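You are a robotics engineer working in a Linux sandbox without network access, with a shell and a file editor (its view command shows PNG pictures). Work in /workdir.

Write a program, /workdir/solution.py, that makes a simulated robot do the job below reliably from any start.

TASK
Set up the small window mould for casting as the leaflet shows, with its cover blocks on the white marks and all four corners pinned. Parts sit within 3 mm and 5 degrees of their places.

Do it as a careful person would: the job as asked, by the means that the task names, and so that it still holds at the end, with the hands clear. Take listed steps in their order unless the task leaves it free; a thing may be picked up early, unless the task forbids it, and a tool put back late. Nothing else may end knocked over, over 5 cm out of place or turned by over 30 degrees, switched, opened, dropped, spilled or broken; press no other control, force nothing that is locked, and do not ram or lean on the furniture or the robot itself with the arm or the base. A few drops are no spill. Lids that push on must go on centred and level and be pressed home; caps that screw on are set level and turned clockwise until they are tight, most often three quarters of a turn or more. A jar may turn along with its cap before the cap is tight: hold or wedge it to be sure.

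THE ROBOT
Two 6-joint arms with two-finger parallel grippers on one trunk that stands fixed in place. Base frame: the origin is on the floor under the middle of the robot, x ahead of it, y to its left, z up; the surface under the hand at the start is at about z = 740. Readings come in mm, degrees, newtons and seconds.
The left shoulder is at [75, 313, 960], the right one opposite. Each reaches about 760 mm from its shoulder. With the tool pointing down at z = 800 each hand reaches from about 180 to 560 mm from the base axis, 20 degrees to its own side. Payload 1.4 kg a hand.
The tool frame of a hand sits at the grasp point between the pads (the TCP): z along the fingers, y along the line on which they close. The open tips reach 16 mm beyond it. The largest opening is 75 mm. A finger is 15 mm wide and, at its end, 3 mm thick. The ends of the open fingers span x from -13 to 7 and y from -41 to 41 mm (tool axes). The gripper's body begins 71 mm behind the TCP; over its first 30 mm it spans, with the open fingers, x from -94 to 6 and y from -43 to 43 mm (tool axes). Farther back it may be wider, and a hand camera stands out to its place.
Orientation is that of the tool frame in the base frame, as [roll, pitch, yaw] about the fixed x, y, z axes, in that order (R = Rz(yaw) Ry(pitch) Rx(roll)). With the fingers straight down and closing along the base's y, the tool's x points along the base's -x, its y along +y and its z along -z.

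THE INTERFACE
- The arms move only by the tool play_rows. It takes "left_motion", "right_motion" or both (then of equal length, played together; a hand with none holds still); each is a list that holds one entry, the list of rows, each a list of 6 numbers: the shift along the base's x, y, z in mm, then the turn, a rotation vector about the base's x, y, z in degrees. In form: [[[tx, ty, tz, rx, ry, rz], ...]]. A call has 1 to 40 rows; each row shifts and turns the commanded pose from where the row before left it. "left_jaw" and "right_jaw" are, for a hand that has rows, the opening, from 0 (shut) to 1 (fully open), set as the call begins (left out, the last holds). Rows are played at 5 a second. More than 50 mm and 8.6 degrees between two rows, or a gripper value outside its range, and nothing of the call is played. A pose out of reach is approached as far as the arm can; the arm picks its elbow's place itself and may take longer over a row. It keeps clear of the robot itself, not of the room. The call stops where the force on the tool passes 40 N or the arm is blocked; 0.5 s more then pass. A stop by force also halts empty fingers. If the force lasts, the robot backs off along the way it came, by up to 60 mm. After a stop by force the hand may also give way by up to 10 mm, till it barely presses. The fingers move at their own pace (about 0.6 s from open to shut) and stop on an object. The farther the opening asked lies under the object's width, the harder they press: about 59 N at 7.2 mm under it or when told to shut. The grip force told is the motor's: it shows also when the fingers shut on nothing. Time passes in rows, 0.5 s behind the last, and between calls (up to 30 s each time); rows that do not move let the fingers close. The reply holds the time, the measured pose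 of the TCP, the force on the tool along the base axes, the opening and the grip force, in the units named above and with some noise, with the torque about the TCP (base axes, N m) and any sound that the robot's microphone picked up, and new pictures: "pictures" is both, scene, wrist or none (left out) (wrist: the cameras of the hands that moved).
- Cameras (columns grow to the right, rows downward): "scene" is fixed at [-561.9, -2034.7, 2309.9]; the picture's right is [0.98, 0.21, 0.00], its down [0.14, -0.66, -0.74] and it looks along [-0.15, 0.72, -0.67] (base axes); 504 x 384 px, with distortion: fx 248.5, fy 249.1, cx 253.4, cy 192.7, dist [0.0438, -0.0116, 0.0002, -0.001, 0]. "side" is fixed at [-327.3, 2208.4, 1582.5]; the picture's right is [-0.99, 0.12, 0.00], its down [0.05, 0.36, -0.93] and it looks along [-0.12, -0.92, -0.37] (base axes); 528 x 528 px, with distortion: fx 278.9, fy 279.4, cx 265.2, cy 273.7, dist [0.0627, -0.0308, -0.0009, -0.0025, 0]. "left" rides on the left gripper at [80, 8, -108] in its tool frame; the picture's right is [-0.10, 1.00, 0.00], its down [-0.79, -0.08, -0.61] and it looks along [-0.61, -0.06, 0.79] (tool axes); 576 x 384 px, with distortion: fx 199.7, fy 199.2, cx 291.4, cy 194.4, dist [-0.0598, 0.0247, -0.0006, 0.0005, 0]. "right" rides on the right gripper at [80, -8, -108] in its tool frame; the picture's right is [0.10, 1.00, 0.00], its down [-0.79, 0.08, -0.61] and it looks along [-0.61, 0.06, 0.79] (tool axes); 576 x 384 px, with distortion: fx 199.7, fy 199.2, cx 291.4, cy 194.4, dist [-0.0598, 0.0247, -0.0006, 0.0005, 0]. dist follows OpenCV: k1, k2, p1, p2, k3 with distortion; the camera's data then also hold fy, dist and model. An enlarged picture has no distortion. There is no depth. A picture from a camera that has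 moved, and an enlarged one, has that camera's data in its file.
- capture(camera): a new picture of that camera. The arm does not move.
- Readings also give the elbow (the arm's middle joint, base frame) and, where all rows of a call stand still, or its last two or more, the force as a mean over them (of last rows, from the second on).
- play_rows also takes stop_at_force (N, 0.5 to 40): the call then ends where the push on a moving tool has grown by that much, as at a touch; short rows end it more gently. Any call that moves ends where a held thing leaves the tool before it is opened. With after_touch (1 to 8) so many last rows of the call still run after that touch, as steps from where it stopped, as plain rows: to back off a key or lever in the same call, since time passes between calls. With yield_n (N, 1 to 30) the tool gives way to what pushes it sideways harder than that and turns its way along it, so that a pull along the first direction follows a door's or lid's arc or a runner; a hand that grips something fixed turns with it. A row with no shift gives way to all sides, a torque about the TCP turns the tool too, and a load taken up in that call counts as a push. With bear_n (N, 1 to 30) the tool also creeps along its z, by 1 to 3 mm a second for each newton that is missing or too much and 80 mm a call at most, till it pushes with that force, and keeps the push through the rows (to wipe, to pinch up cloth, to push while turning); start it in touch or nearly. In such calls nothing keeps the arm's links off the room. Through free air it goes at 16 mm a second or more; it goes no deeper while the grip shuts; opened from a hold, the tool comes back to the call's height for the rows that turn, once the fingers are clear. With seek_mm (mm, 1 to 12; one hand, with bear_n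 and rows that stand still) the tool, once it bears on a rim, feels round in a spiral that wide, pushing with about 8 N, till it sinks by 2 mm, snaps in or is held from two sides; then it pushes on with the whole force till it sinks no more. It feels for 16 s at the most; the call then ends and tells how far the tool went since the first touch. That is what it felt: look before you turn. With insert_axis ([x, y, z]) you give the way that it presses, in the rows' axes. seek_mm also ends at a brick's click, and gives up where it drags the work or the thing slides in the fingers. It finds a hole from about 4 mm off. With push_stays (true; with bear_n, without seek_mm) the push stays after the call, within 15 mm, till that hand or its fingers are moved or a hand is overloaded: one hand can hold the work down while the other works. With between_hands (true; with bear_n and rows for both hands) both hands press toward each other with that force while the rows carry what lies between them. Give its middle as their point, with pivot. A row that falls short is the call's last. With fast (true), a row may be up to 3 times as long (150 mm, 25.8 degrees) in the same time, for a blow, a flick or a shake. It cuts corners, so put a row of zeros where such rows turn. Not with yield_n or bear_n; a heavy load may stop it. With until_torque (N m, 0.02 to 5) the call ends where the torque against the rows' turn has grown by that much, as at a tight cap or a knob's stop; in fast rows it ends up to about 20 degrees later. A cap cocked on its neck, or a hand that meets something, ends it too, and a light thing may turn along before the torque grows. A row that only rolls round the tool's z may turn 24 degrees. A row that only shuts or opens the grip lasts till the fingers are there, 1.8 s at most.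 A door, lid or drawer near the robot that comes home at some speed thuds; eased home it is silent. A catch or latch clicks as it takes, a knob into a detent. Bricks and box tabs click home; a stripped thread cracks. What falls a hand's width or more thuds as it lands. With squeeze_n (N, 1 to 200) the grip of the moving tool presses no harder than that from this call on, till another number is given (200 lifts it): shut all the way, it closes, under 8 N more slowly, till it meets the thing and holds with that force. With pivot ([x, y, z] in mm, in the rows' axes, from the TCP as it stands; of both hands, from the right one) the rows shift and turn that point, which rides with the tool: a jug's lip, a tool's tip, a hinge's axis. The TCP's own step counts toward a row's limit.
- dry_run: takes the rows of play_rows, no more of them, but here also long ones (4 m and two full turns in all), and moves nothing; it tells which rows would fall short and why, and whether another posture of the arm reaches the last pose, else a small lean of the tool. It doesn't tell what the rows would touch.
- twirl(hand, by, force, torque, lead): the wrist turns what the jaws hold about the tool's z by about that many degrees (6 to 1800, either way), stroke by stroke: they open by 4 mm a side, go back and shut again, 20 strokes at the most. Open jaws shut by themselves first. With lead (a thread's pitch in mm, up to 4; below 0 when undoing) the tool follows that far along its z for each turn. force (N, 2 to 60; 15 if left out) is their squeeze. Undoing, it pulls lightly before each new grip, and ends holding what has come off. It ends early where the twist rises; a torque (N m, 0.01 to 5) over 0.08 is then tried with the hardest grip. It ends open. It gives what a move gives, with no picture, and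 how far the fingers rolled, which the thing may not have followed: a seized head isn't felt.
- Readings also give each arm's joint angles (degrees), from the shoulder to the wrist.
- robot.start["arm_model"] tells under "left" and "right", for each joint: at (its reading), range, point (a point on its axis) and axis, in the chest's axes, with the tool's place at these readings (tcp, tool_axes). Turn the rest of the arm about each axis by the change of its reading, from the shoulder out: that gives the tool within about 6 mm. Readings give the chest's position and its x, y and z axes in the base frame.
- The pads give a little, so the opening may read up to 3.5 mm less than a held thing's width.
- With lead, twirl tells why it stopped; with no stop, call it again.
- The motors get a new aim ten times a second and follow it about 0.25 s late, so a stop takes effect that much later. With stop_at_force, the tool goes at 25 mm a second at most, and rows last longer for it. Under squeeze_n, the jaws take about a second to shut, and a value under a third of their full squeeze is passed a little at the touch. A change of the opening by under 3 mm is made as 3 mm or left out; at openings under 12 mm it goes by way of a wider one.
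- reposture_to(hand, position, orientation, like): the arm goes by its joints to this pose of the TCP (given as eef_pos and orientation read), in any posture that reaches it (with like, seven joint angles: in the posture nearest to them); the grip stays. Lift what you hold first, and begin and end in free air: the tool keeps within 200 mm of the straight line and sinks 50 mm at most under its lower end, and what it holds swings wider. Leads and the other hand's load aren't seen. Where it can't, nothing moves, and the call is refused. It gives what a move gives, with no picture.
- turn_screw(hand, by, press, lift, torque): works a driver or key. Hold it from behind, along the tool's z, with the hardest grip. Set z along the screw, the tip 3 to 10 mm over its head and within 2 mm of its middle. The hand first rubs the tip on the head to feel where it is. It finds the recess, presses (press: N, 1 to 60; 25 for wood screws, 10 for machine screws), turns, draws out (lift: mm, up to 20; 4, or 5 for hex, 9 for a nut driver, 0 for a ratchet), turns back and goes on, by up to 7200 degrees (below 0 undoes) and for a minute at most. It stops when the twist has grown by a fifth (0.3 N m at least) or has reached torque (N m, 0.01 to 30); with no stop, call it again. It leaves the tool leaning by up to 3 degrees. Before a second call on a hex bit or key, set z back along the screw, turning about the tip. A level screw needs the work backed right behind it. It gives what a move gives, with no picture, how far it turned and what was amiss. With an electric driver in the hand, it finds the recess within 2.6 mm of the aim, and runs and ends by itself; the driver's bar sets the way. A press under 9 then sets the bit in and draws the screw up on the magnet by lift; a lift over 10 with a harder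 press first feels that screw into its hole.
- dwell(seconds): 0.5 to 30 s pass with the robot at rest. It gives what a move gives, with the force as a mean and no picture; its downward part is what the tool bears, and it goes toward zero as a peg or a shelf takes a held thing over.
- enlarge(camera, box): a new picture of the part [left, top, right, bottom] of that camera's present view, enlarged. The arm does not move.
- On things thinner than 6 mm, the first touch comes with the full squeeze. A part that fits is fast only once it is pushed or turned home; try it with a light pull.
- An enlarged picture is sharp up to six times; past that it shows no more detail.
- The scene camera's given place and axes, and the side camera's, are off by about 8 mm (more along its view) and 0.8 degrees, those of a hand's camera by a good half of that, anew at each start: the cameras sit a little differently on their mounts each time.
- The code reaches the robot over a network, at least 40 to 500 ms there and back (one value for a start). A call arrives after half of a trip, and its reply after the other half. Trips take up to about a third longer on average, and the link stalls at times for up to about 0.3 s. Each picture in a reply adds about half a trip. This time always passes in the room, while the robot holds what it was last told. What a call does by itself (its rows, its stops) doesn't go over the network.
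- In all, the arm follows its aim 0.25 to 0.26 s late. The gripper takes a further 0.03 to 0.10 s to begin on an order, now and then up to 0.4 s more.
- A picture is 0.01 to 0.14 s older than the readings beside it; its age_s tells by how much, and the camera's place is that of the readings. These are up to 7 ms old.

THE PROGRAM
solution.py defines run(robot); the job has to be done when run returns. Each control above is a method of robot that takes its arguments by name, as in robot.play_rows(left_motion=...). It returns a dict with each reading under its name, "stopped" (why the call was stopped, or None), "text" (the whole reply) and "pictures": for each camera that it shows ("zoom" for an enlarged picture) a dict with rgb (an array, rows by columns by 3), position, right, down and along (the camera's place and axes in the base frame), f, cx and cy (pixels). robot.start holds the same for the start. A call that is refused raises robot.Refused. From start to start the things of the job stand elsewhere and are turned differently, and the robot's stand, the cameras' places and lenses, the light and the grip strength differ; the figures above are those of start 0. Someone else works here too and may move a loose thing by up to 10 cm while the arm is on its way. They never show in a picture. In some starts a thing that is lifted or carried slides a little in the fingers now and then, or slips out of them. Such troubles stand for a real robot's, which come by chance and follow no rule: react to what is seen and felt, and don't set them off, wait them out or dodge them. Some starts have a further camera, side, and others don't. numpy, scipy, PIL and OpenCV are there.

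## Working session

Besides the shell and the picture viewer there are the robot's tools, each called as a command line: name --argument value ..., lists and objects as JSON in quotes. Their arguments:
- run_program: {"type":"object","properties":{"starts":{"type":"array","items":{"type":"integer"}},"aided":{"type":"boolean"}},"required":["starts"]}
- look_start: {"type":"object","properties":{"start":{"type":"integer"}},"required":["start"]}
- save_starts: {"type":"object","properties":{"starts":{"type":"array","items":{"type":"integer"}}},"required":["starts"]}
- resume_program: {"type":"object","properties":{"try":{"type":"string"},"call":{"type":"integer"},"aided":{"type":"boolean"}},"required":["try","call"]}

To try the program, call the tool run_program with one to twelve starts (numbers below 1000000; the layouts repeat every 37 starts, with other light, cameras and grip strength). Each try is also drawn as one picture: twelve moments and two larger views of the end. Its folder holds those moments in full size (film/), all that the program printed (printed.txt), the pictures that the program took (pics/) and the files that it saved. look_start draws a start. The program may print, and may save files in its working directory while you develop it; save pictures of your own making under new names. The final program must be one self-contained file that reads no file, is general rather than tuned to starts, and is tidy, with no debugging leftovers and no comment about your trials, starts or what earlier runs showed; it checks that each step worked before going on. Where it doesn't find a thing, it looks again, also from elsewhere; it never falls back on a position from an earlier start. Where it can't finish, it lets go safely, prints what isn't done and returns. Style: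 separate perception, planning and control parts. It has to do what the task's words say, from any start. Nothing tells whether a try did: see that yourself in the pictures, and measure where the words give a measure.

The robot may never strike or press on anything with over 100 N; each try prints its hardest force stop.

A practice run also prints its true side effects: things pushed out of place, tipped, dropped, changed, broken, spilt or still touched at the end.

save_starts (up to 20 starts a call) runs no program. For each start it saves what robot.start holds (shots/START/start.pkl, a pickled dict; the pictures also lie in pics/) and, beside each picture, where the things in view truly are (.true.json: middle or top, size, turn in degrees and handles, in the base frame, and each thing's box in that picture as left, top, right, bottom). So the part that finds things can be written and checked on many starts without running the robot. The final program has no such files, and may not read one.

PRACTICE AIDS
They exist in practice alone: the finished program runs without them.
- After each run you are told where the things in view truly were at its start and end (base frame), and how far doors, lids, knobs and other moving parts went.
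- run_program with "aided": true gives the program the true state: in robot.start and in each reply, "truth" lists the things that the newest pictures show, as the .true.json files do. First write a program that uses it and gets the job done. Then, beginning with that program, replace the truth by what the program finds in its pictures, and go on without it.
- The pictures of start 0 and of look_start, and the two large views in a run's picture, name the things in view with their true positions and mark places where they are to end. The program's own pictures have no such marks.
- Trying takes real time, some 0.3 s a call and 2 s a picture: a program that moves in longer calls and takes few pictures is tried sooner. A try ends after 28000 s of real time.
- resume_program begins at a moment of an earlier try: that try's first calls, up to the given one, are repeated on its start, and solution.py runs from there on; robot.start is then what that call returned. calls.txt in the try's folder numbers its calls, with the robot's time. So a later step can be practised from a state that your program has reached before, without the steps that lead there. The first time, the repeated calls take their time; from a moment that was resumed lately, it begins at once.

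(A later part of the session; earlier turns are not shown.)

View /workdir/pics/mont.png

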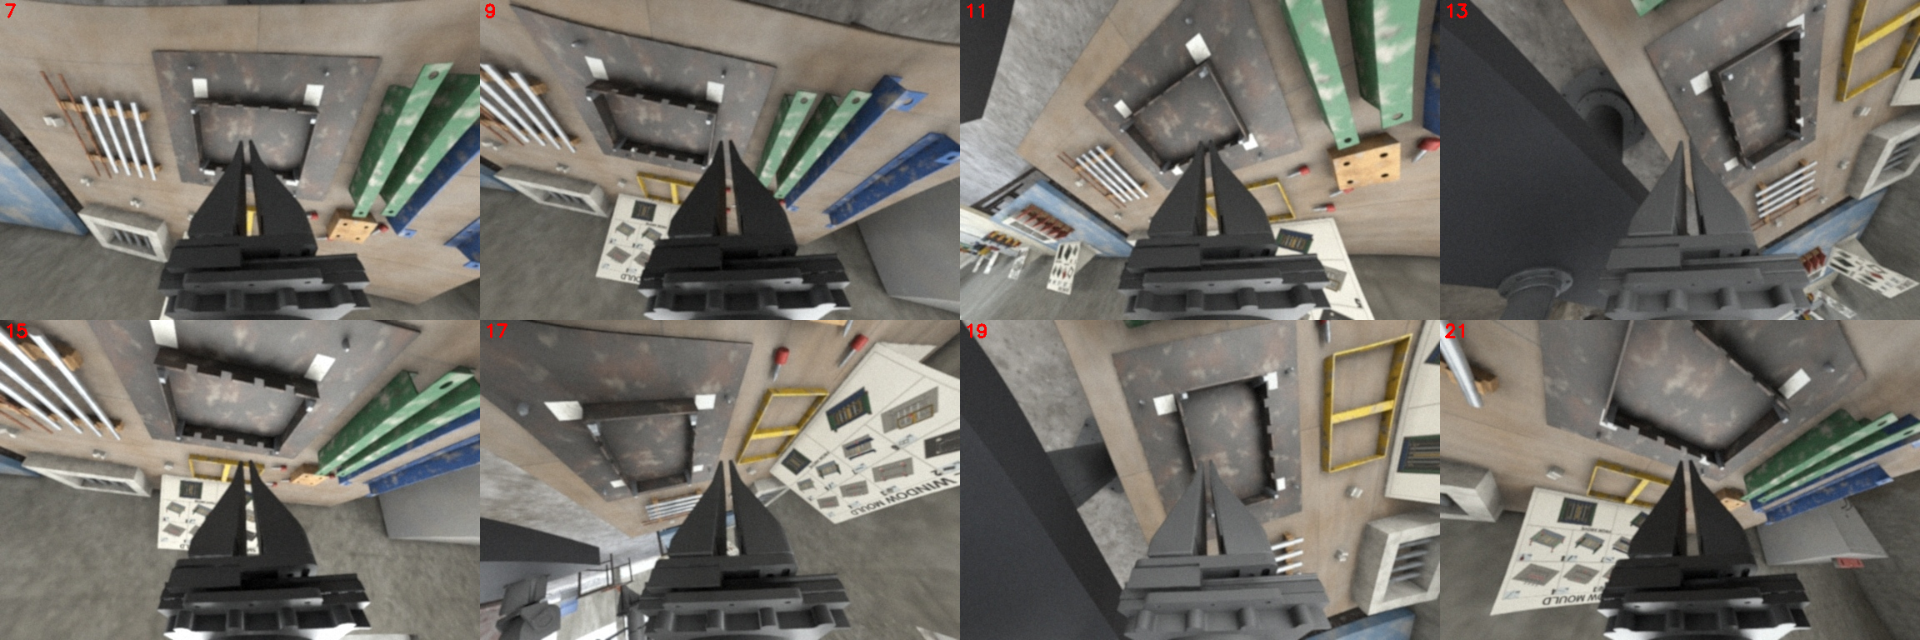

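```bash
cd /workdir && cp dev/solution_052.py solution.py && cat src/k_scout.py
```

```text
# ============================================================================ the job: getting about and looking

class Missing(Trouble):
    """A thing is not where it was thought to be."""

    def __init__(self, thing):
        super().__init__(f'a {thing.kind.name} is not where it was')
        self.thing = thing


class Scout:
    """Keeps the picture of the room, moves the hands through it and looks around."""

    ABOVE_ALL = 75.0

    def __init__(self, robot):
        self.hands = [Hand(robot, side) for side in SIDES]
        self.rng = np.random.default_rng(0)
        self.trunk, self.phantoms, self.floor = Thing(TRUNK, np.eye(4)), [], self.ABOVE_ALL
        self.is_bare = functools.partial(look_up, np.zeros((1, 1), bool), 0, 1)
        self.forget_mould()

    def forget_mould(self):
        """Until the mould is seen, the world's origin is the middle of the space in front of the robot."""
        self.mould, self.things = None, [self.trunk]
        self.set_world(self.trunk.pose @ flat(400, 50, 745))

    def set_world(self, origin):
        for hand in self.hands:
            hand.model.robot_place = inv(origin) @ hand.model.robot_place
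        self.trunk.pose = inv(origin) @ self.trunk.pose

    @property
    def screens(self):
        return [(TRUNK.shape, self.trunk.pose, 8)]

    def other(self, hand):
        return self.hands[hand is self.hands[0]]

    def room(self, hand, skip=None, others_q=None, others_opening=10.0):
        """What the hand has to keep clear of, with the other arm where it is or at the given joint readings."""
        other = self.other(hand)
        boxes = [(t.pose, t.kind.boxes) for t in self.things if t not in (hand.held, skip)]
        arm = (other.q, max(other.opening, 10)) if others_q is None else (others_q, others_opening)
        return Room(boxes + arm_boxes(other.model, *arm), self.floor)

    def balls(self, hand):
        balls = hand_balls(hand.opening)
        return np.vstack([balls, held_balls(hand.held.kind, hand.grip)]) if hand.held else balls

    def go(self, hand, goal, rest=3):
        """Takes the hand, with what it holds, to the goal's joint readings."""
        hand.nudge = np.eye(4)
        if np.abs(goal - hand.q).max() > 0.3:
            route = plan_route(hand, self.room(hand), self.balls(hand), goal, self.rng)
            if route is None:
                raise Trouble(f'the {hand.side} hand finds no free way')
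            hand.travel(*route, rest=rest)

    def park(self, hand):
        if np.abs(hand.q - PARKED).max() > 6:
            self.go(hand, PARKED)

    def take_turn(self, hand):
        """Makes way for this hand."""
        self.park(self.other(hand))
        hand.nudge = np.eye(4)

    def look(self, hand, focus=()):
        """A Shot; if it shows the mould, the camera's place is measured on it and the arm's model learns."""
        shot, other = hand.shoot(focus), self.other(hand)
        shot.add_hand(inv(shot.camera) @ other.tool, other.opening)
        shot.fixed = fix_camera(shot, self.things)
        if shot.fixed:
            hand.model.learn(hand.q, hand.load(hand.q), shot.camera, shot.cov)
            hand.believe(shot.camera)
        return shot

    def start_up(self):
        """Finds the mould, calibrates both arms on it and takes stock of the bench."""
        for hand in self.hands:
            hand.resync()
            hand.set_jaw(4)
        shots = {hand: self.get_bearings(hand) for hand in self.hands}
        (read_a, true_a), (read_b, true_b) = (hand.model.anchor() for hand in self.hands)
        turn = rot('z', np.degrees(np.arctan2(*(true_b - true_a)[1::-1]) - np.arctan2(*(read_b - read_a)[1::-1])))
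        self.trunk.pose = frame(turn, (true_a + true_b - turn @ (read_a + read_b)) / 2)
        self.take_stock(shots)

    def get_bearings(self, hand):
        """Calibrates a hand on the mould, anew if the first sighting is not borne out. Returns the later shots."""
        self.take_turn(hand)
        for _ in range(3):
            self.meet_mould(hand)
            shots = list(self.calibrate(hand))
            if len(shots) >= 4:
                return shots[2:]
            hand.model.forget()
            if not self.other(hand).model.sightings:
                self.forget_mould()
        raise Trouble(f'the {hand.side} camera does not make out the mould')

    def take_stock(self, shots):
        """Finds what is on the bench, and surveys it again while one of the larger things has not turned up."""
        large = (*WALLS, FRAME, PIN_BLOCK, RACK, BAR, ROD)
        for _ in range(3):
            chart = self.survey(shots)
            self.is_bare = chart.bareness()
            for kind in filter(self.missing, (*large, PIN, BLOCK)):
                self.place_leaflet()
                self.things += find_things(chart, kind, self.things, self.missing(kind))
            self.place_leaflet()
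            if not any(map(self.missing, large)):
                break
        self.floor = TABLE
        for holder in 2 * self.all_of(PIN_BLOCK):
            if self.missing(PIN):
                self.search_near(Thing(PIN, holder.pose))
        if self.missing(PIN):
            self.recover(self.survey({}, True), PIN)

    def place_leaflet(self):
        self.things = [thing for thing in self.things if thing.kind is not LEAFLET_SIDE]
        self.things += [Thing(LEAFLET_SIDE, pose) for pose in leaflet_sides(self.is_bare, self.things)]

    def meet_mould(self, hand):
        """Finds the mould with a camera whose place is still known only roughly."""
        middle = np.array([(x, y, 0.0) for x in (-60, 0, 60) for y in (-80, 0, 80)])
        room = self.room(hand)
        for attempt in range(8):
            poses = viewpoints(hand, room, middle * (1 + attempt / 3), (330, 420), self.rng, 60 + 500 // (1 + attempt) ** 2, 60)
            worth = view_worth(poses @ hand.model.seat, middle * 1.8, self.screens).sum(1)
            self.go(hand, hand.joints(poses[np.argmax(worth + 3 * -poses[:, 2, 2])]))
            shot = hand.shoot()
            pose = find_mould(shot)
            if pose is not None:
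                if self.mould is None:
                    self.set_world(flat(*pose[:2, 3], 0, yaw_of(pose)))
                    self.mould = Thing(MOULD, np.eye(4))
                    self.things += [self.mould, Thing(BACKDROP, np.eye(4))]
                    self.place_leaflet()
                return hand.model.learn(hand.q, 0.0, inv(pose) @ shot.camera, np.diag([0.5, 0.5, 0.5, 0.15, 0.15, 0.15]) ** 2)
        raise Trouble('the mould is nowhere to be seen')

    def calibrate(self, hand, views=9):
        """Looks at the mould from the postures about which the arm's model is the least sure."""
        for looks in range(2 * views):
            done = len(hand.model.sightings)
            if done >= views or looks > 3 * done:
                return
            poses = viewpoints(hand, self.room(hand), MOULD_FEATURES, (200, 380), self.rng, 500, 50 if done < 4 else 25)
            worth = view_worth(poses @ hand.model.seat, MOULD_FEATURES, self.screens).sum(1).clip(0, 4.5)
            qs = hand.joints(poses[np.argsort(-worth, kind='stable')[:25]])
            unsure = np.array([np.sqrt(np.diag(hand.model.camera_spread(q)) @ (1, 1, 1, 9, 9, 9)) for q in qs])
            self.go(hand, qs[np.argmin(np.abs(unsure - 14))])
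            shot = self.look(hand)
            if shot.fixed:
                yield shot

    def best_view(self, hand, cells, wanted, taken, screens):
        """(worth, pose) of the viewpoint that shows the most of the wanted cells, away from the cameras taken so far."""
        targets = cells[self.rng.choice(len(cells), 200, p=wanted / wanted.sum())]
        poses = viewpoints(hand, self.room(hand), targets, (260, 400), self.rng, 400)
        if not len(poses):
            return 0.0, None
        cameras, share = poses @ hand.model.seat, 1 / (1 + np.abs(hand.joints(poses) - hand.q).max(1) / 400)
        for camera in taken:
            share *= np.minimum(0.5 + norm(cameras[:, :3, 3] - camera[:3, 3], axis=1) / 300, 1)
        best = np.argsort(-share * (view_worth(cameras, cells, self.screens) @ wanted))[:60 if screens else 1]
        worth = share[best] * (view_worth(cameras[best], cells, self.screens + screens) @ wanted)
        return worth.max(), poses[best[np.argmax(worth)]]

    def sweep(self, hand, cells, wanted, views, enough=3.0):
        """Shots that cover the wanted cells; what they show is struck off."""
        self.take_turn(hand)
        screens, taken = [(t.kind.shape, t.pose, 0) for t in self.things if t.kind in (*WALLS, PIN_BLOCK)], []
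        for _ in range(views):
            worth, pose = self.best_view(hand, cells, wanted, taken, screens)
            if worth < enough:
                return
            self.go(hand, hand.joints(pose))
            shot = self.look(hand)
            taken.append(shot.camera)
            wanted *= 1 - 0.8 * view_worth(shot.camera[None], cells, self.screens)[0] * shot.shows(cells, self.things)
            yield shot

    def paint(self, hand, shots):
        """Tells the shots what the bench's wood looks like to this hand's camera."""
        hand.wood += [tones for tones in (wood_tones(shot, self.things) for shot in shots) if tones is not None]
        for shot in shots:
            shot.wood = np.median(hand.wood, axis=0)
        return shots

    def surface(self):
        """Places all over the bench, just above whatever is known to be there."""
        return np.c_[BENCH[:, :2], ground_map(self.things)(BENCH[:, :2]) + 6]

    def survey(self, shots, cells=OFF_MOULD):
        """A Chart of these cells of the bench. shots holds each hand's earlier ones, and takes in the new."""
        for hand, side in zip(self.hands[::-1], (-1, 1)):
            wanted = (side * BENCH[:, 1] > -40) * cells * 1.0
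            shots[hand] = self.paint(hand, shots.get(hand, []) + list(self.sweep(hand, self.surface(), wanted, 8)))
        return Chart(sum(shots.values(), []), self.things)

    def all_of(self, kind):
        return [thing for thing in self.things if thing.kind is kind]

    def open_goals(self, kind):
        return [goal for goal in kind.goals if not any(thing.goal is goal for thing in self.things)]

    def missing(self, kind):
        return max(len(kind.goals), 1) - len(self.all_of(kind))

    def nearest_hands(self, place):
        return sorted(self.hands, key=lambda hand: norm(place - hand.model.anchor()[1]))

    def look_at(self, hand, thing, cov=None, distances=(230, 350), least=20.0):
        """A Shot with close-ups of the thing's features, from where the hand sees them best; None if it can't.

        Views across the direction in which the thing's place is known worst, by its covariance, are preferred.
        """
        other, room = self.other(hand), self.room(hand)
        poses = viewpoints(hand, room, thing.centre[None], distances, self.rng, 1200, least)
        if other.held:
            side = np.sign(hand.model.anchor()[1][1] - other.model.anchor()[1][1])
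            nearest = (side * carry(other.tool, [(0, 0, 0), (-44, 0, -166)])[:, 1]).max()
            poses = poses[side * poses[:, 1, 3] > nearest + 130]
        if not len(poses):
            return None
        poses = poses[:150]
        cameras, groups = poses @ hand.model.seat, [group[::len(group) // 4 + 1] for group in thing.features]
        screens = self.screens + [(shape, other.tool, 8) for shape in (PALM, *FINGERS.values())]
        near = [(t.kind.shape, t.pose, -0.5) for t in self.things if t is self.mould
                or (t is not thing and t.kind in (FRAME, *WALLS) and distances_between(t, thing).min() < 30)]
        shown = np.array([view_worth(cameras, group, screens + near).mean(1) for group in groups])
        worth = shown.min(0) + shown.mean(0) + 0.5 * view_worth(cameras, MOULD_FEATURES, screens).mean(1)
        if cov is not None:
            worth *= 1.3 - (unit(cameras[:, :3, 3] - thing.centre) @ np.linalg.eigh(cov[:3, :3])[1][:, -1]) ** 2
        self.go(hand, hand.joints(poses[np.argmax(worth / (1 + np.abs(hand.joints(poses) - hand.q).max(1) / 600))]))
        return self.look(hand, thing.features)

    def sight(self, shot, thing, cov, starts=None, least=0.45):
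        """Measures the thing in a shot, as far as that shows it. Returns its covariance.

        The thing counts as missing unless the `least` share of its edges is found.
        """
        if shot is None or shot.shows(carry(thing.pose, thing.kind.outline), self.things, thing).mean() < 0.06:
            return cov
        before = thing.pose, shot.camera
        fit, cov = measure(shot, thing, self.things, cov, starts)
        if fit.support < least - 0.1 * thing.kind.shape.endless:
            thing.pose, shot.camera = before
            raise Missing(thing)
        return cov

    def identify(self, thing):
        """Makes sure, by close looks, that a thing which may have tumbled is there, and how it lies."""
        cov, shots, ground = loose_spread(thing), [], ground_map([other for other in self.things if other is not thing])
        for hand in self.nearest_hands(thing.centre):
            self.take_turn(hand)
            for shot in filter(None, (self.look_at(hand, thing, cov) for _ in range(2 - len(shots)))):
                shots.append(shot)
                if thing.kind not in WALLS:
                    cov = self.sight(shot, thing, cov + 0.1 * loose_spread(thing), tumbled_poses(thing), least=0.55)
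            if len(shots) == 2:
                break
        if thing.kind in WALLS and shots and not fit_toppled(shots, thing, self.things, ground):
            raise Missing(thing)
        if thing.kind.small and not is_standing_pin(thing):
            bed_down(thing, cov, ground)

    def recover(self, chart, kind):
        """Takes up the missing things of a kind that the chart shows, however they lie. Tells whether there were any."""
        known = len(self.things)
        for thing in find_things(chart, kind, self.things, self.missing(kind) + 2, fallen=True, phantoms=self.phantoms):
            if self.missing(kind):
                with contextlib.suppress(Missing):
                    self.things.append(thing)
                    self.identify(thing)
                    if is_possible(thing, self.things[:-1], strict=False):
                        continue
                self.phantoms.append(self.things.pop())
        self.place_leaflet()
        return len(self.things) > known

    def search_near(self, last):
        """Looks for a thing around the place where it was last."""
        kind, place, shots = last.kind, last.centre[:2], []
        near = norm(BENCH[:, :2] - place, axis=1) < 110 + kind.radius
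        for hand in self.nearest_hands(last.centre) if near.any() else ():
            fresh = self.paint(hand, list(self.sweep(hand, self.surface()[near], np.ones(near.sum()), 4, enough=1.0)))
            shots += fresh
            if fresh and self.recover(Chart(shots, self.things, place - 150 - kind.radius, place + 150 + kind.radius), kind):
                return
```

```bash
cd /workdir && grep -n "def \|^class " src/l_job.py && sed -n '/def back_off/,/^    def [a-z_]*(/p' src/l_job.py && sed -n '/def free_hands/,$p' src/l_job.py
```

```text
5:def is_slanting(tool):
10:class Worker(Scout):
13:    def __init__(self, robot):
17:    def inspect(self, hand, thing):
28:    def widest_jaw(self, hand, thing, tool, width):
34:    def approach(self, move, ready):
48:    def take_hold(self, move):
66:    def pick(self, move):
73:    def drag(self, move):
88:    def rake(self, move):
102:    def take_over(self, hand, tool):
111:    def sight_held(self, shot, hand, cov, starts=None):
119:    def size_up(self, hand, slack):
141:    def arrive(self, hand, pose):
147:    def lookout(self, hand, hover):
159:    def tools_for(self, hand, poses):
168:    def put(self, move):
192:    def thread(self, hand, last, seated):
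208:    def lower(self, hand, tools, press):
222:    def leeway(self, hand, poses):
228:    def let_go(self, hand, jaw):
236:    def check(self, hand, thing, rise, close_by=False):
246:    def carry_out(self, move):
269:class Job(Worker):
274:    def __init__(self, robot):
279:    def due_kind(self):
282:    def lose(self, thing):
288:    def doubt_around(self, place, reach):
293:    def judge(self, thing, goal, strict):
302:    def back_off(self, hand):
312:    def free_hands(self):
335:    def abandon(self, hand):
345:    def book_finds(self):
353:    def recheck(self, thing):
370:    def review(self):
382:    def advance(self, kind):
411:    def work(self):
431:    def leave(self):
444:def finish(job):
452:def run(robot):
    def back_off(self, hand):
        """Takes a hand that was stopped a little way into the open, and takes up its position anew."""
        balls, tool, room = self.balls(hand), hand.tool, self.room(hand)
        ways = [way(tool, moved(tool, 25 * unit(heading))) for heading in (Z, -tool[:3, 2], Z + X, Z - X, Z + Y, Z - Y, X)]
        luck = self.rng.uniform(0, 1 + 4 * hand.halts, len(ways))
        merits = [np.minimum(room.gaps(poses, balls, cap=10), self.leeway(hand, poses)).mean() for poses in ways] + luck
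        hand.halts += 1
        hand.glide(ways[np.argmax(merits)], rest=3, dither=0)
        hand.resync()

    def free_hands(self):
    def free_hands(self):
        """Brings both hands, empty, into free air. What a hand still holds is set down, best where it came from."""
        for hand in self.hands:
            if hand.held and not hand.still_holds():
                thing, hand.held = hand.held, None
                self.lose(thing)
                self.doubt_around(thing.centre, thing.kind.radius + 60)
            if hand.adrift:
                self.doubt_around(hand.tool[:3, 3], 60)
                self.back_off(hand)
        for hand in sorted((hand for hand in self.hands if hand.held), key=lambda hand: hand is self.move.hand):
            if self.other(hand).held:
                self.let_go(hand, hand.opening + 2 * JAW_PLAY)
                continue
            self.take_turn(hand)
            origin, self.move = self.move.start, self.move._replace(start=None)
            move = self.planner.retreat(hand, self.move.grasp.width, origin)
            if move is None:
                self.abandon(hand)
            else:
                self.put(move)
                self.identify(move.thing)

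    def abandon(self, hand):
        """Lets go of what is held where it is, as low as it can be put."""
        thing, poses = hand.held, way(hand.tool, shift(z=-400) @ hand.tool, pace=4)
        free = (self.room(hand).gaps(poses, self.balls(hand)) > 0) & hand.reaches(poses)
        if free[0]:
            hand.glide(poses[np.logical_and.accumulate(free)], rest=4)
        self.let_go(hand, hand.opening + 2 * JAW_PLAY)
        self.lose(thing)
        self.doubt_around(thing.centre, thing.kind.radius + 60)

    def book_finds(self):
        """Books the loose parts of the due kind that turn out to be in an open place."""
        kind = self.due_kind()
        for thing in (thing for thing in self.all_of(kind) if thing.goal is None):
            goal = min(self.open_goals(kind), key=lambda goal: thing.misfit(goal)[0])
            if thing.misfit(goal)[0] < 5 and thing.bound_for is None:
                self.judge(thing, goal, strict=True)

    def recheck(self, thing):
        """Looks at a placed part again. It counts as shifted or missing only if both hands' cameras say so."""
        goal, booked, (near, far) = thing.goal, thing.pose, self.nearest_hands(thing.centre)
        self.take_turn(near)
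        with contextlib.suppress(Missing):
            self.check(near, thing, 0.3)
            if self.judge(thing, goal, strict=False):
                return
        self.take_turn(far)
        cov = spread_of((2.5, 2.5, 0.3, 0.3, 0.3, 3 if thing.kind.small else 0.7))
        shot = self.look_at(far, thing, cov)
        if shot is None:
            self.take_turn(near)
            shot = self.look_at(near, thing, cov)
        self.sight(shot, thing, cov, [thing.pose, booked], least=0.55)
        self.judge(thing, goal, strict=False)

    def review(self):
        """Looks for what is lost, and again at what may have shifted."""
        while self.lost:
            last = self.lost.pop()
            self.things = [thing for thing in self.things if thing is not last]
            self.search_near(last)
            self.book_finds()
        while self.doubtful:
            thing = self.doubtful.pop()
            if thing.goal is not None and thing in self.things:
                self.recheck(thing)

    def advance(self, kind):
        """Makes one move towards filling the goals of this kind."""
        loose = [thing for thing in self.all_of(kind) if thing.goal is None]
        if not loose:
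            self.setbacks[kind] += 3
            if not self.recover(self.survey({}, True), kind):
                self.phantoms.clear()
            return self.book_finds()
        move = self.planner.next_move(kind)
        if move and (not move.thing.kind.small or is_slanting(move.start @ move.grasp.tool)):
            if move.stroke and move.stroke.pushed:
                self.identify(move.stroke.pushed)
            self.inspect(move.hand, move.thing)
            move = self.planner.next_move(kind, move.thing)
        if move is None:
            self.setbacks[kind] += 2
            for thing in loose:
                self.lose(thing)
            raise Trouble(f'no {kind.name} can be taken to its place')
        if move.stroke:
            self.setbacks[kind] += 0.25
            self.planner.unrakable.clear()
            self.lost += [move.stroke.pushed] * bool(move.stroke.pushed)
        self.carry_out(move)
        if move.goal is not None and not self.judge(move.thing, move.goal, strict=self.setbacks[kind] < 2):
            raise Trouble(f'a {kind.name} is off its place')
        if move.thing.kind is ROD and not move.stroke:
            self.doubt_around(move.thing.centre, 100)

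    def work(self):
        """Goes on until all is done or one step has had too many setbacks."""
        for _ in range(120):
            try:
                self.free_hands()
                self.review()
                self.move = None
                if self.due_kind() is None:
                    return
                self.advance(self.due_kind())
            except Trouble as trouble:
                print(trouble)
                self.setbacks[self.due_kind()] += 1
                if isinstance(trouble, Missing):
                    self.lose(trouble.thing)
                if self.move:
                    self.planner.shunned.append(self.move)
            if self.setbacks[self.due_kind()] > self.MOST_SETBACKS:
                return

    def leave(self):
        """Lets go of what is still held, and takes the hands clear."""
        with contextlib.suppress(Trouble):
            self.free_hands()
        for hand in self.hands:
            with contextlib.suppress(Trouble):
                if hand.held:
                    self.abandon(hand)
        for hand in self.hands:
            with contextlib.suppress(Trouble):
                self.park(hand)


def finish(job):
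    job.work()
    job.leave()
    for kind in STEPS:
        if job.open_goals(kind):
            print(f'Not done: {len(job.open_goals(kind))} of {len(kind.goals)} x {kind.name}')


def run(robot):
    job = Job(robot)
    try:
        job.start_up()
    except Trouble as trouble:
        print(f'Not done: nothing is set up, as {trouble}')
        job.leave()
    else:
        finish(job)
```

```bash
cd /workdir && cat src/j_control.py && sed -n 265,302p src/l_job.py && grep -n "def viewpoints" -A32 src/*.py | cut -c1-190
```

```text
# ============================================================================ control: one hand

class Trouble(Exception):
    """A step did not go as planned."""


class Hand:
    """Moves one arm and takes its pictures. Poses are true ones in the world; q are joint readings.

    The joints stick, so slow moves carry a dither that is just strong enough to free them.
    """

    DITHER, DITHER_PER_TORQUE = np.array([0.55, 0.35, -0.62, 0.46, 0.5, 0.38]), np.array([0, 0.095, 0, 0, 0, 0])
    STIFFNESS = np.array([1.4, 1.4, 1.4, 0.17, 0.17, 0.17])
    FULL_OPENING = 75.0

    def __init__(self, robot, side):
        self.robot, self.side = robot, side
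        self.held, self.grip, self.held_width, self.nudge, self.wood = None, None, 0.0, np.eye(4), []
        self._read(robot.start)
        self.model = ArmModel(side, inv(self.reading) @ camera_pose(robot.start['pictures'][side]))
        self.aim, self.bias, self.adrift, self.halts = self.reading, np.zeros(6), True, 0

    def _read(self, reply):
        turn = Rotation.from_euler('xyz', reply[self.side + '_orientation'], degrees=True)
        self.reading = frame(turn.as_matrix(), reply[self.side + '_eef_pos'])
        self.q, self.opening = backward(self.side, self.reading), reply[self.side + '_opening']
        self.posture = [float(angle) for angle in reply[self.side + '_joint angles']]
        self._place_held()
        return reply

    def _call(self, control, **arguments):
        try:
            return self._read(getattr(self.robot, control)(**arguments))
        except self.robot.Refused as refusal:
            self.aim, self.adrift = self.reading, True
            raise Trouble(f'the {self.side} arm refused: {refusal}') from None

    def _place_held(self):
        if self.held:
            self.held.pose = self.tool @ self.grip

    @property
    def weight(self):
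        return 9.81 * self.held.kind.kg if self.held else 0.0

    def load(self, q, push=0.0):
        """The joint torques from what is held, while it or else the fingertips bear down on something with `push` N."""
        force = self.weight - np.asarray(push, float)[..., None]
        if not force.any():
            return np.zeros(q.shape)
        place = FLANGE @ sided(self.side, self.grip @ shift(*self.held.kind.centre) if self.held else shift(z=15))
        return force * gravity_torques(q, [(5, 1 / 9.81, place[:3, 3])])

    def tools(self, q, push=0.0):
        """Tool poses for joint readings; nudge is what the last picture added to the arm's model."""
        return self.nudge @ self.model.tool(q, self.load(q, push))

    @property
    def tool(self):
        return self.tools(self.q)

    def believe(self, camera):
        """Takes the camera to be at this pose, for as long as the hand stays near."""
        self.nudge = camera @ inv(self.tool @ self.model.seat) @ self.nudge
        self._place_held()

    def joints(self, poses, push=0.0):
        poses = inv(self.nudge) @ poses
        qs = self.model.joints(poses)
        load = self.load(qs, push)
        return self.model.joints(poses, load) if load.any() else qs

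    def reaches(self, poses, spare=0.5):
        return np.asarray(self.model.slack(self.joints(poses)) > spare)

    def within_reach(self, poses):
        """The poses, drawn in by a few mm where the arm falls short of them."""
        for _ in range(4):
            short = ~self.reaches(poses)
            if not short.any():
                return poses
            poses = moved(poses, short[..., None] * unit(self.model.shoulder_place - poses[..., :3, 3]))
        raise Trouble(f'a pose is out of the {self.side} arm\'s reach')

    def _play(self, aims):
        """Sends the arm through joint aims, one row each, or several where a step is too long for a row."""
        rows = []
        for pose in forward(self.side, aims):
            for part in way(self.aim, pose, pace=34) if norm(step(self.aim, pose) * (1, 1, 1, 6, 6, 6)) > 48 else [pose]:
                row = step(self.aim, part).round(1)
                self.aim = stepped(self.aim, row)
                rows.append(row.tolist())
        for first in range(0, len(rows), 40):
            reply = self._call('play_rows', **{self.side + '_motion': [rows[first:first + 40]]})
            stopped = reply['stopped'] or ('out of reach' in reply['text'] and 'it does not get any farther')
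            if stopped or (self.held and not self.still_holds()):
                self.aim, self.bias, self.adrift = self.reading, np.zeros(6), True
                raise Trouble(f'the {self.side} arm stopped: ' + (stopped or 'its fingers are empty'))

    def _aims(self, qs, push=0.0):
        return qs + self.bias - self.load(qs, push) / self.STIFFNESS

    def _dithered(self, aims, strength, rest):
        """The aims, with `rest` more rows at the last, shaken by a dither that dies away at the end."""
        aims = np.vstack([aims, np.tile(aims[-1], (rest, 1))])
        strength = np.r_[strength * np.ones(len(aims) - rest), np.linspace(1.2, 0.8, rest - 2), 0.45, 0]
        torques = np.abs(gravity_torques(aims, LINK_MASSES) + self.load(aims))
        beat = (-1.0) ** np.arange(len(aims)) * strength
        return aims + beat[:, None] * (self.DITHER + self.DITHER_PER_TORQUE * torques)

    def resync(self):
        """Gives the arm, in free air, an absolute pose to hold, so that later rows add up from a known place."""
        aim = forward(self.side, self._aims(self.q))
        place, turn = aim[:3, 3].round(1), Rotation.from_matrix(aim[:3, :3]).as_euler('xyz', degrees=True).round(1)
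        self._call('reposture_to', hand=self.side, position=place.tolist(), orientation=turn.tolist(), like=self.posture)
        self.aim, self.adrift, self.halts = frame(Rotation.from_euler('xyz', turn, degrees=True).as_matrix(), place), False, 0

    def travel(self, qs, gaps, rest=3):
        """Follows a route, the slower the less room there is."""
        aims = np.vstack([backward(self.side, self.aim), self._aims(qs[1:])])
        sizes = stride(forward(self.side, aims), aims) + 1e-3
        pace = np.interp(np.minimum(gaps[1:], gaps[:-1]), (8, 15, 25), (4, 8, 22 if self.held else 32))
        way = np.cumsum(sizes) - sizes / 2
        pace = np.minimum(pace, 7 + 0.4 * np.minimum(way, sizes.sum() - way))
        pace = (pace + 0.4 * np.abs(way[:, None] - way)).min(1)
        clock = np.r_[0, np.cumsum(sizes / pace)]
        ticks = np.linspace(0, clock[-1], int(clock[-1]) + 2)[1:]
        rows = np.stack([np.interp(ticks, clock, column) for column in aims.T], 1)
        self._play(self._dithered(rows, np.interp(np.interp(ticks, clock[1:], pace), (8, 12), (1.1, 0)), rest))

    def glide(self, poses, push=0.0, rest=8, dither=1.2):
        """A slow move with one row for each pose."""
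        qs = self.joints(self.within_reach(poses), push)
        self._play(self._dithered(self._aims(qs, push), dither, rest))

    def settle(self, pose, tolerance=0.9, tries=5):
        """Comes to rest at a pose close by, in free air. Returns what is left of the way there."""
        pose = self.within_reach(pose)
        for attempt in range(tries):
            self.glide(pose[None], rest=13)
            self.bias = np.clip(self.bias + (self.joints(pose) - self.q) * (0.8 if attempt == 0 else 0.5), -1.5, 1.5)
            miss = step(self.tool, pose)
            if norm(miss[:3] * (1, 1, 0.6)) < tolerance and norm(miss[3:]) < tolerance / 2:
                break
        return miss

    def _stand_still(self, **options):
        return self._call('play_rows', **{self.side + '_motion': [[[0.0] * 6] * 2]}, **options)

    def set_jaw(self, width, squeeze=200):
        self._stand_still(squeeze_n=squeeze, **{self.side + '_jaw': min(width / self.FULL_OPENING, 1.0)})

    def close_on(self, thing, grasp):
        """Shuts the fingers. Tells whether they stand as they would on the thing, which then counts as held."""
        self.set_jaw(0, thing.kind.squeeze)
        if max(grasp.width * (0.55 if grasp.rough else 1) - 3.8, 1.0) < self.opening < grasp.width + 1.5 + 3 * grasp.rough:
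            self.held, self.grip, self.held_width = thing, inv(grasp.tool), self.opening
            self._place_held()
        return self.held is not None

    def still_holds(self):
        return self.opening > 0.4 * self.held_width

    def shoot(self, focus=()):
        """A Shot from here, with an enlarged picture of each group of points in focus."""
        pictures = [self._stand_still(pictures='wrist')['pictures'][self.side]]
        camera, view = self.tool @ self.model.seat, View(pictures[0])
        size = np.array([view.width, view.height])
        for points in focus:
            local = carry(inv(camera), points)
            pixels = view.project(local[view.shows(local)])
            if len(pixels):
                half = size / 2 * max(((np.ptp(pixels, axis=0) + 30) / size).max(), 0.22)
                middle = np.clip((pixels.min(0) + pixels.max(0)) / 2, half, size - half)
                if half[0] < 0.36 * size[0]:
                    corners = np.r_[middle - half, middle + half].round().astype(int).tolist()
                    pictures.append(self.robot.enlarge(camera=self.side, box=corners)['pictures']['zoom'])
        return Shot(pictures, camera, self.model.camera_spread(self.q), self.model.seat, self.opening)
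        else:
            self.check(move.hand, thing, 1.5 if move.entry and not thing.kind.shape.endless else 0.3, close_by=True)


class Job(Worker):
    """Builds up the mould in the leaflet's order, and sets right what goes wrong on the way."""

    MOST_SETBACKS = 18

    def __init__(self, robot):
        super().__init__(robot)
        self.planner, self.lost, self.doubtful = Planner(self), [], []
        self.setbacks = collections.Counter()

    def due_kind(self):
        return next((kind for kind in STEPS if self.open_goals(kind)), None)

    def lose(self, thing):
        if thing in self.things and not any(hand.held is thing for hand in self.hands):
            self.things.remove(thing)
            self.lost.append(thing)
            self.phantoms.append(thing)

    def doubt_around(self, place, reach):
        """Notes the loosely seated parts that something at this place may have shifted."""
        self.doubtful += [t for t in self.things if t.goal is not None and not t.kind.press and t not in self.doubtful
                          and norm(carry(t.pose, t.kind.outline)[:, :2] - place[:2], axis=1).min() < reach]

    def judge(self, thing, goal, strict):
        """Books the thing as in its place if it is near enough, else as bound for it."""
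        distance, angle = thing.misfit(goal)
        good = distance < (2.0 if strict else 2.7) and angle < (3.0 if strict else 4.2)
        if thing.kind is PIN:
            good = distance < 5 and angle < 8 and thing.pose[2, 3] < goal[2, 3] + (2.5 if strict else 3.5)
        thing.goal, thing.bound_for = goal if good else None, goal
        return good

    def back_off(self, hand):
src/h_room.py:151:def viewpoints(hand, room, targets, distances, rng, count=600, least=20.0):
src/h_room.py-152-    """Random, reachable and free tool poses whose camera has one of the targets in front of the fingers."""
src/h_room.py-153-    shoulder, poses = hand.model.shoulder_place, []
src/h_room.py-154-    for target in targets[rng.integers(len(targets), size=count)]:
src/h_room.py-155-        heading = np.degrees(np.arctan2(*(target - shoulder)[1::-1]))
src/h_room.py-156-        R = tool_turn(heading + rng.uniform(-80, 80), rng.uniform(-35, 45), rng.normal() * 14)
src/h_room.py-157-        gaze = unit(np.array([rng.normal() * 0.25, rng.uniform(-0.6, -0.25), 1]))
src/h_room.py-158-        poses.append(frame(R, target - R @ carry(hand.model.seat, gaze * rng.uniform(*distances))))
src/h_room.py-159-    poses = np.array(poses)
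src/h_room.py-160-    qs = hand.joints(poses)
src/h_room.py-161-    poses = poses[(slack(qs) > 7) & (qs[:, 2] > 42)]
src/h_room.py-162-    if len(poses):
src/h_room.py-163-        poses = poses[room.gaps(poses, hand_balls(40), cap=least + 1) > least]
src/h_room.py-164-    return poses[body_gaps(hand.side, hand.joints(poses), hand_balls(40), 9) > 8] if len(poses) else poses
```

```bash
cd /workdir && cat src/d_arm.py; ls; ls dev | head -100
```

```text
# ============================================================================ the arm's model

LINKS = (((60, -300, 960), 2), ((20, 0, 0), 1), ((0, 0, 264), 1), ((-60, 0, 245), 1), ((0, 0, 74), 0), ((0, 0, 0), 1))
FLANGE = frame(rot('x', -90), (44, 166.3, 0))
LIMITS = np.array([(-145, 170), (-85, 115), (25, 172), (-86, 86), (4, 176), (-116, 116)], float)
LINK_MASSES = ((1, 1.47, (0, 0, 132)), (2, 1.0, (-55, 0, 122)), (3, 0.47, (-20, 0, 55)), (4, 0.4, (0, 0, 0)),
               (5, 0.9, (4, 76, 0)))
MIRROR = np.outer([1, -1, 1, 1], [1, -1, 1, 1])
SIDES = ('left', 'right')
UPPER_ARM, FOREARM, CRANK = 264.0, np.hypot(60, 245), np.degrees(np.arctan2(60, 245))
PARKED = np.array([-55, 5, 105, 70, 90, 0.0])


def link_frames(q):
    """The frames of the right arm's six links for joint angles q (any leading dimensions)."""
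    cos, sin = np.cos(np.radians(q)), np.sin(np.radians(q))
    T, frames = np.eye(4), []
    for j, (place, axis) in enumerate(LINKS):
        A = np.empty(q.shape[:-1] + (4, 4))
        A[...] = frame(p=place)
        a, b = (axis + 1) % 3, (axis + 2) % 3
        A[..., a, a], A[..., b, b], A[..., b, a], A[..., a, b] = cos[..., j], cos[..., j], sin[..., j], -sin[..., j]
        T = T @ A
        frames.append(T)
    return frames


def sided(side, T):
    """The left arm is the mirror image of the right one."""
    return T * MIRROR if side == 'left' else T


def forward(side, q):
    return sided(side, link_frames(q)[-1] @ FLANGE)


def span_of(q):
    """The line from the shoulder to the wrist in the arm's plane, as the complex number up + i * out."""
    return UPPER_ARM * np.exp(1j * np.radians(q[..., 1])) + FOREARM * np.exp(1j * np.radians(q[..., 1] + q[..., 2] - CRANK))


def with_span(q, span):
    """The joint angles, elbow up, that give this span and leave the tool's turn as it is; NaN where the arm is too short."""
    with np.errstate(invalid='ignore'):
        bend = np.arccos((np.abs(span) ** 2 - UPPER_ARM ** 2 - FOREARM ** 2) / (2 * UPPER_ARM * FOREARM))
        q2, q3 = np.angle(span / (UPPER_ARM + FOREARM * np.exp(1j * bend)), deg=True), np.degrees(bend) + CRANK
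    return np.stack([q[..., 0], q2, q3, q[..., 1:4].sum(-1) - q2 - q3, q[..., 4], q[..., 5]], -1)


def backward(side, T):
    """Joint angles, elbow up, for tool poses; NaN where the arm is too short."""
    T = sided(side, T)
    wrist = T[..., :3, 3] - 44 * T[..., :3, 0] - 166.3 * T[..., :3, 2] - LINKS[0][0]
    q1 = np.arctan2(wrist[..., 1], wrist[..., 0])
    (xx, xy, xz), (zx, zy, zz) = ((np.cos(q1) * v[..., 0] + np.sin(q1) * v[..., 1],
                                   np.cos(q1) * v[..., 1] - np.sin(q1) * v[..., 0], v[..., 2])
                                  for v in (T[..., 0], T[..., 2]))
    q5 = np.arccos(np.clip(zy, -1, 1))
    pitch = np.arctan2(zx, zz) % (2 * np.pi)
    q6 = np.arctan2(np.sin(q5) * xy - np.cos(q5) * (np.sin(pitch) * xx + np.cos(pitch) * xz),
                    np.cos(pitch) * xx - np.sin(pitch) * xz)
    out = np.hypot(wrist[..., 0], wrist[..., 1]) - 20 - 74 * np.sin(pitch)
    up = wrist[..., 2] - 74 * np.cos(pitch)
    return with_span(np.degrees(np.stack([q1, 0 * q1, 0 * q1, pitch, q5, q6], -1)), up + 1j * out)


def slack(q):
    """How many degrees the joints are from their nearest limit; very negative if out of reach."""
    return np.nan_to_num(np.minimum(q - LIMITS[:, 0], LIMITS[:, 1] - q), nan=-99).min(-1)


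def gravity_torques(q, masses):
    """N m on each joint from masses given as (link, kg, place on that link)."""
    frames = link_frames(q)
    torques, moment, carried = np.zeros(q.shape), 0.0, 0.0
    for j in range(5, 0, -1):
        for _, mass, place in (entry for entry in masses if entry[0] == j):
            moment, carried = moment + mass * (frames[j][..., :2, :3] @ place + frames[j][..., :2, 3]), carried + mass
        arm, axis = moment - carried * frames[j][..., :2, 3], frames[j][..., :2, LINKS[j][1]]
        torques[..., j] = 0.00981 * (axis[..., 1] * arm[..., 0] - axis[..., 0] * arm[..., 1])
    return torques


class ArmModel:
    """Where an arm's tool and camera truly are in the mould's frame, learnt from pictures of the mould.

    The unknowns: the shoulder's place, each joint's zero, flex under torque and gain, the camera's seat.

    In the middle of the workspace the readings are right all the same, because the tool is offset to make up
    for those errors. The joints make that offset to first order only, so a stretched arm falls short.
    """

    MEAN = np.r_[0, 0, -2.5, 0, -0.85, 0, 0, 0.8, 0, 0, 0, 0, 0, 0.03, 0.03, 0.38, 0.5, 0.3, -0.1, 0.1, 0, 0, -0.1, 0, np.zeros(6)]
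    SPREAD = np.r_[30, 30, 5, 0.4, 0.5, 5, 0.3, 0.6, 1.0, 2.8, 2.2, 4.5, 0.01, 0.06, 0.1, 0.3, 0.5, 0.5,
                   0.15, 0.35, 0.25, 0.35, 0.3, 0.12, 3.5, 3.5, 5.5, 0.35, 0.4, 0.45]
    PLAY = np.array([0.08, 0.05, 0.05, 0.1, 0.15, 0.15])
    MID_ANGLES, MID_TORQUES = np.array([0, 40, 80, 50, 90, 0]), np.array([0, 9, 6, 0.3, 0, 0])
    MIDDLE = backward('right', frame(np.diag([-1.0, 1, -1]), (440, -300, 880)))
    DAMPING = 1.2

    def __init__(self, side, camera_seat):
        self.side, self.nominal_seat = side, camera_seat
        self.shoulder = sided(side, frame(p=LINKS[0][0]))
        self.robot_place = np.eye(4)
        self.forget()

    def forget(self):
        self.x, self.cov = self.MEAN.copy(), np.diag(self.SPREAD ** 2)
        self.sightings, self.offset = [], np.zeros(3)

    def _stand(self, place):
        return self.robot_place @ self.shoulder @ twist(place) @ inv(self.shoulder)

    def _strains(self, q, load):
        """What each joint's zero, flex and gain are multiplied by."""
        torques = gravity_torques(q, LINK_MASSES) + load - self.MID_TORQUES
        return np.stack([np.ones(q.shape), torques, (q - self.MID_ANGLES) / 50], -2)

    def _bend(self, q, load):
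        return (self._strains(q, load) * self.x[6:24].reshape(3, 6)).sum(-2)

    def _stretch(self, q):
        """The span, the room u that it has to grow, and the number K for which the arm falls short by K / u."""
        span, bearing = span_of(q), np.radians(q[..., 0])
        level = self.offset[0] * np.cos(bearing) + self.offset[1] * np.sin(bearing)
        along = (span.real * self.offset[2] + span.imag * level) / np.abs(span)
        return span, UPPER_ARM + FOREARM + self.DAMPING - np.abs(span), np.maximum(along * (along + 2 * self.DAMPING), 0) / 4

    def _true_joints(self, q, load):
        q = q + self._bend(q, load)
        span, room, K = self._stretch(q)
        return with_span(q, span * (1 - K / room / np.abs(span)))

    def _bent_joints(self, T):
        """The readings for tool pose T, with the joints' own errors still in them."""
        q = backward(self.side, inv(self.stand) @ T)
        span, room, K = self._stretch(q)
        with np.errstate(invalid='ignore'):
            return with_span(q, span * (1 + (room - np.sqrt(room ** 2 - 4 * K)) / 2 / np.abs(span)))

    @property
    def stand(self):
        """The robot's base frame in the mould's frame."""
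        return self._stand(self.x[:6])

    @property
    def shoulder_place(self):
        return carry(self.stand, self.shoulder[:3, 3])

    @property
    def seat(self):
        """The camera's pose in the tool's frame."""
        return self.nominal_seat @ twist(self.x[24:])

    def anchor(self):
        """A point in the middle of the workspace, where the readings err the least: as read, and in the world."""
        return forward(self.side, self.MIDDLE)[:3, 3], self.tool(self.MIDDLE)[:3, 3]

    def tool(self, q, load=0.0):
        return self.stand @ forward(self.side, self._true_joints(q, load))

    def camera(self, q, load=0.0):
        return self.tool(q, load) @ self.seat

    def joints(self, T, load=0.0):
        """The joint readings at which the tool truly has pose T."""
        bent = self._bent_joints(T)
        return bent - self._bend(bent - self._bend(bent, load), load)

    def rough_joints(self, T):
        return self._bent_joints(T) - self.x[6:12]

    def slack(self, q):
        """How many degrees the joints are from a limit, or the elbow from where stretching it gains no more reach."""
        straightest = CRANK + 7.1 * np.sqrt(np.maximum(np.sqrt(self._stretch(q)[2]) - self.DAMPING, 0))
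        return np.fmin(slack(q), q[..., 2] - straightest)

    def _slopes(self, q, load):
        """How the camera moves, as a twist in its own frame, with each of the unknowns."""
        steps, stand, seat = 0.01 * np.eye(6), self.stand, self.seat
        bent = (q + self._bend(q, load))[..., None, :]
        arm = forward(self.side, bent)
        moves = inv(stand @ arm @ seat) @ np.concatenate([
            np.array([self._stand(self.x[:6] + d) for d in steps]) @ arm @ seat,
            stand @ forward(self.side, bent + steps) @ seat,
            stand @ arm @ np.array([self.nominal_seat @ twist(self.x[24:] + d) for d in steps])], -3)
        J = untwist(moves.reshape(-1, 4, 4)).reshape(q.shape[:-1] + (18, 6)).swapaxes(-1, -2) / 0.01
        by_joints = J[..., None, 6:12] * self._strains(q, load)[..., None, :, :]
        return np.concatenate([J[..., :6], by_joints.reshape(q.shape[:-1] + (6, 18)), J[..., 12:]], -1)

    def _play(self, q, slopes):
        """The covariance of what the model leaves unexplained."""
        J, outward = slopes[:, 6:12] * self.PLAY, unit(slopes[:, 7:10] @ (1, -2, 1))
        _, room, K = self._stretch(q)
        J = np.c_[J, outward * (5 + 0.15 * K) / room]
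        return J @ J.T + np.diag([0.2, 0.2, 0.2, 0.04, 0.04, 0.04]) ** 2

    def camera_spread(self, q):
        """Covariance of the camera's pose, as a twist in its own frame."""
        J = self._slopes(q, 0.0)
        return J @ self.cov @ J.T + self._play(q, J)

    def learn(self, q, load, camera, cov):
        """Takes in a camera pose that was measured against the mould."""
        root = inv(np.linalg.cholesky(cov + self._play(q, self._slopes(q, load))))
        self.sightings.append((q, load + np.zeros(6), camera, root))
        self.refit()

    def refit(self):
        qs, loads, cameras, roots = (np.array(column) for column in zip(*self.sightings))
        for _ in range(4 if len(qs) < 6 else 2):
            miss = (roots @ untwist(inv(self.camera(qs, loads)) @ cameras)[..., None])[..., 0]
            weight = np.ones(len(qs)) if len(qs) < 6 else 1 / np.sqrt(1 + np.minimum((miss ** 2).sum(1), 400) / 20)
            J = (weight[:, None, None] * (roots @ self._slopes(qs, loads))).reshape(-1, len(self.x))
            self.cov = inv(J.T @ J + np.diag(self.SPREAD ** -2))
            pull = (self.MEAN - self.x) / self.SPREAD ** 2
            self.x = self.x + self.cov @ (J.T @ (weight[:, None] * miss).ravel() + pull)
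            erring = self.MIDDLE + self._bend(self.MIDDLE, 0.0) * (0, 0, 1, 1, 1, 1)
            self.offset = (forward('right', self.MIDDLE) - forward('right', erring))[:3, 3]


dev
old
pics
runs
shots
solution.py
src
start0
a1.py
a2.py
a3.py
a4.py
a5.py
a6.py
a7.py
a8.py
a9.py
audit.py
audit_pins.py
b1.py
b2.py
b3.py
b4.py
b5.py
b6.py
basefit.pkl
be.py
c1.py
c2.py
c3.py
c4.py
c5.py
c6.py
c7.py
c8.py
cc.py
cov.py
e1.py
e10.py
e11.py
e12.py
e13.py
e2.py
e3.py
e4.py
e5.py
e6.py
e7.py
e8.py
e9.py
ed.py
ee.py
endpics.py
ex_base.py
far.pkl
fb.py
found0.pkl
found10.pkl
found11.pkl
found12.pkl
found2.pkl
found3.pkl
found4.pkl
found5.pkl
found6.pkl
found7.pkl
found8.pkl
found9.pkl
foundbak
g1.py
g10.py
g2.py
g3.py
g4.py
g5.py
g6.py
g7.py
g8.py
g9.py
hooks.py
kin0.py
lay.py
layouts.pkl
layouts.py
lib.py
m0.pkl
mk.py
mk0.py
mont.py
p1.py
p2.py
p3.py
p4.py
pk.py
q1.py
q2.py
q3.py
q4.py
q5.py
q6.py
q7.py
r1.py
r2.py
r3.py
res.sh
rk.py
s.py
sight.pkl
```

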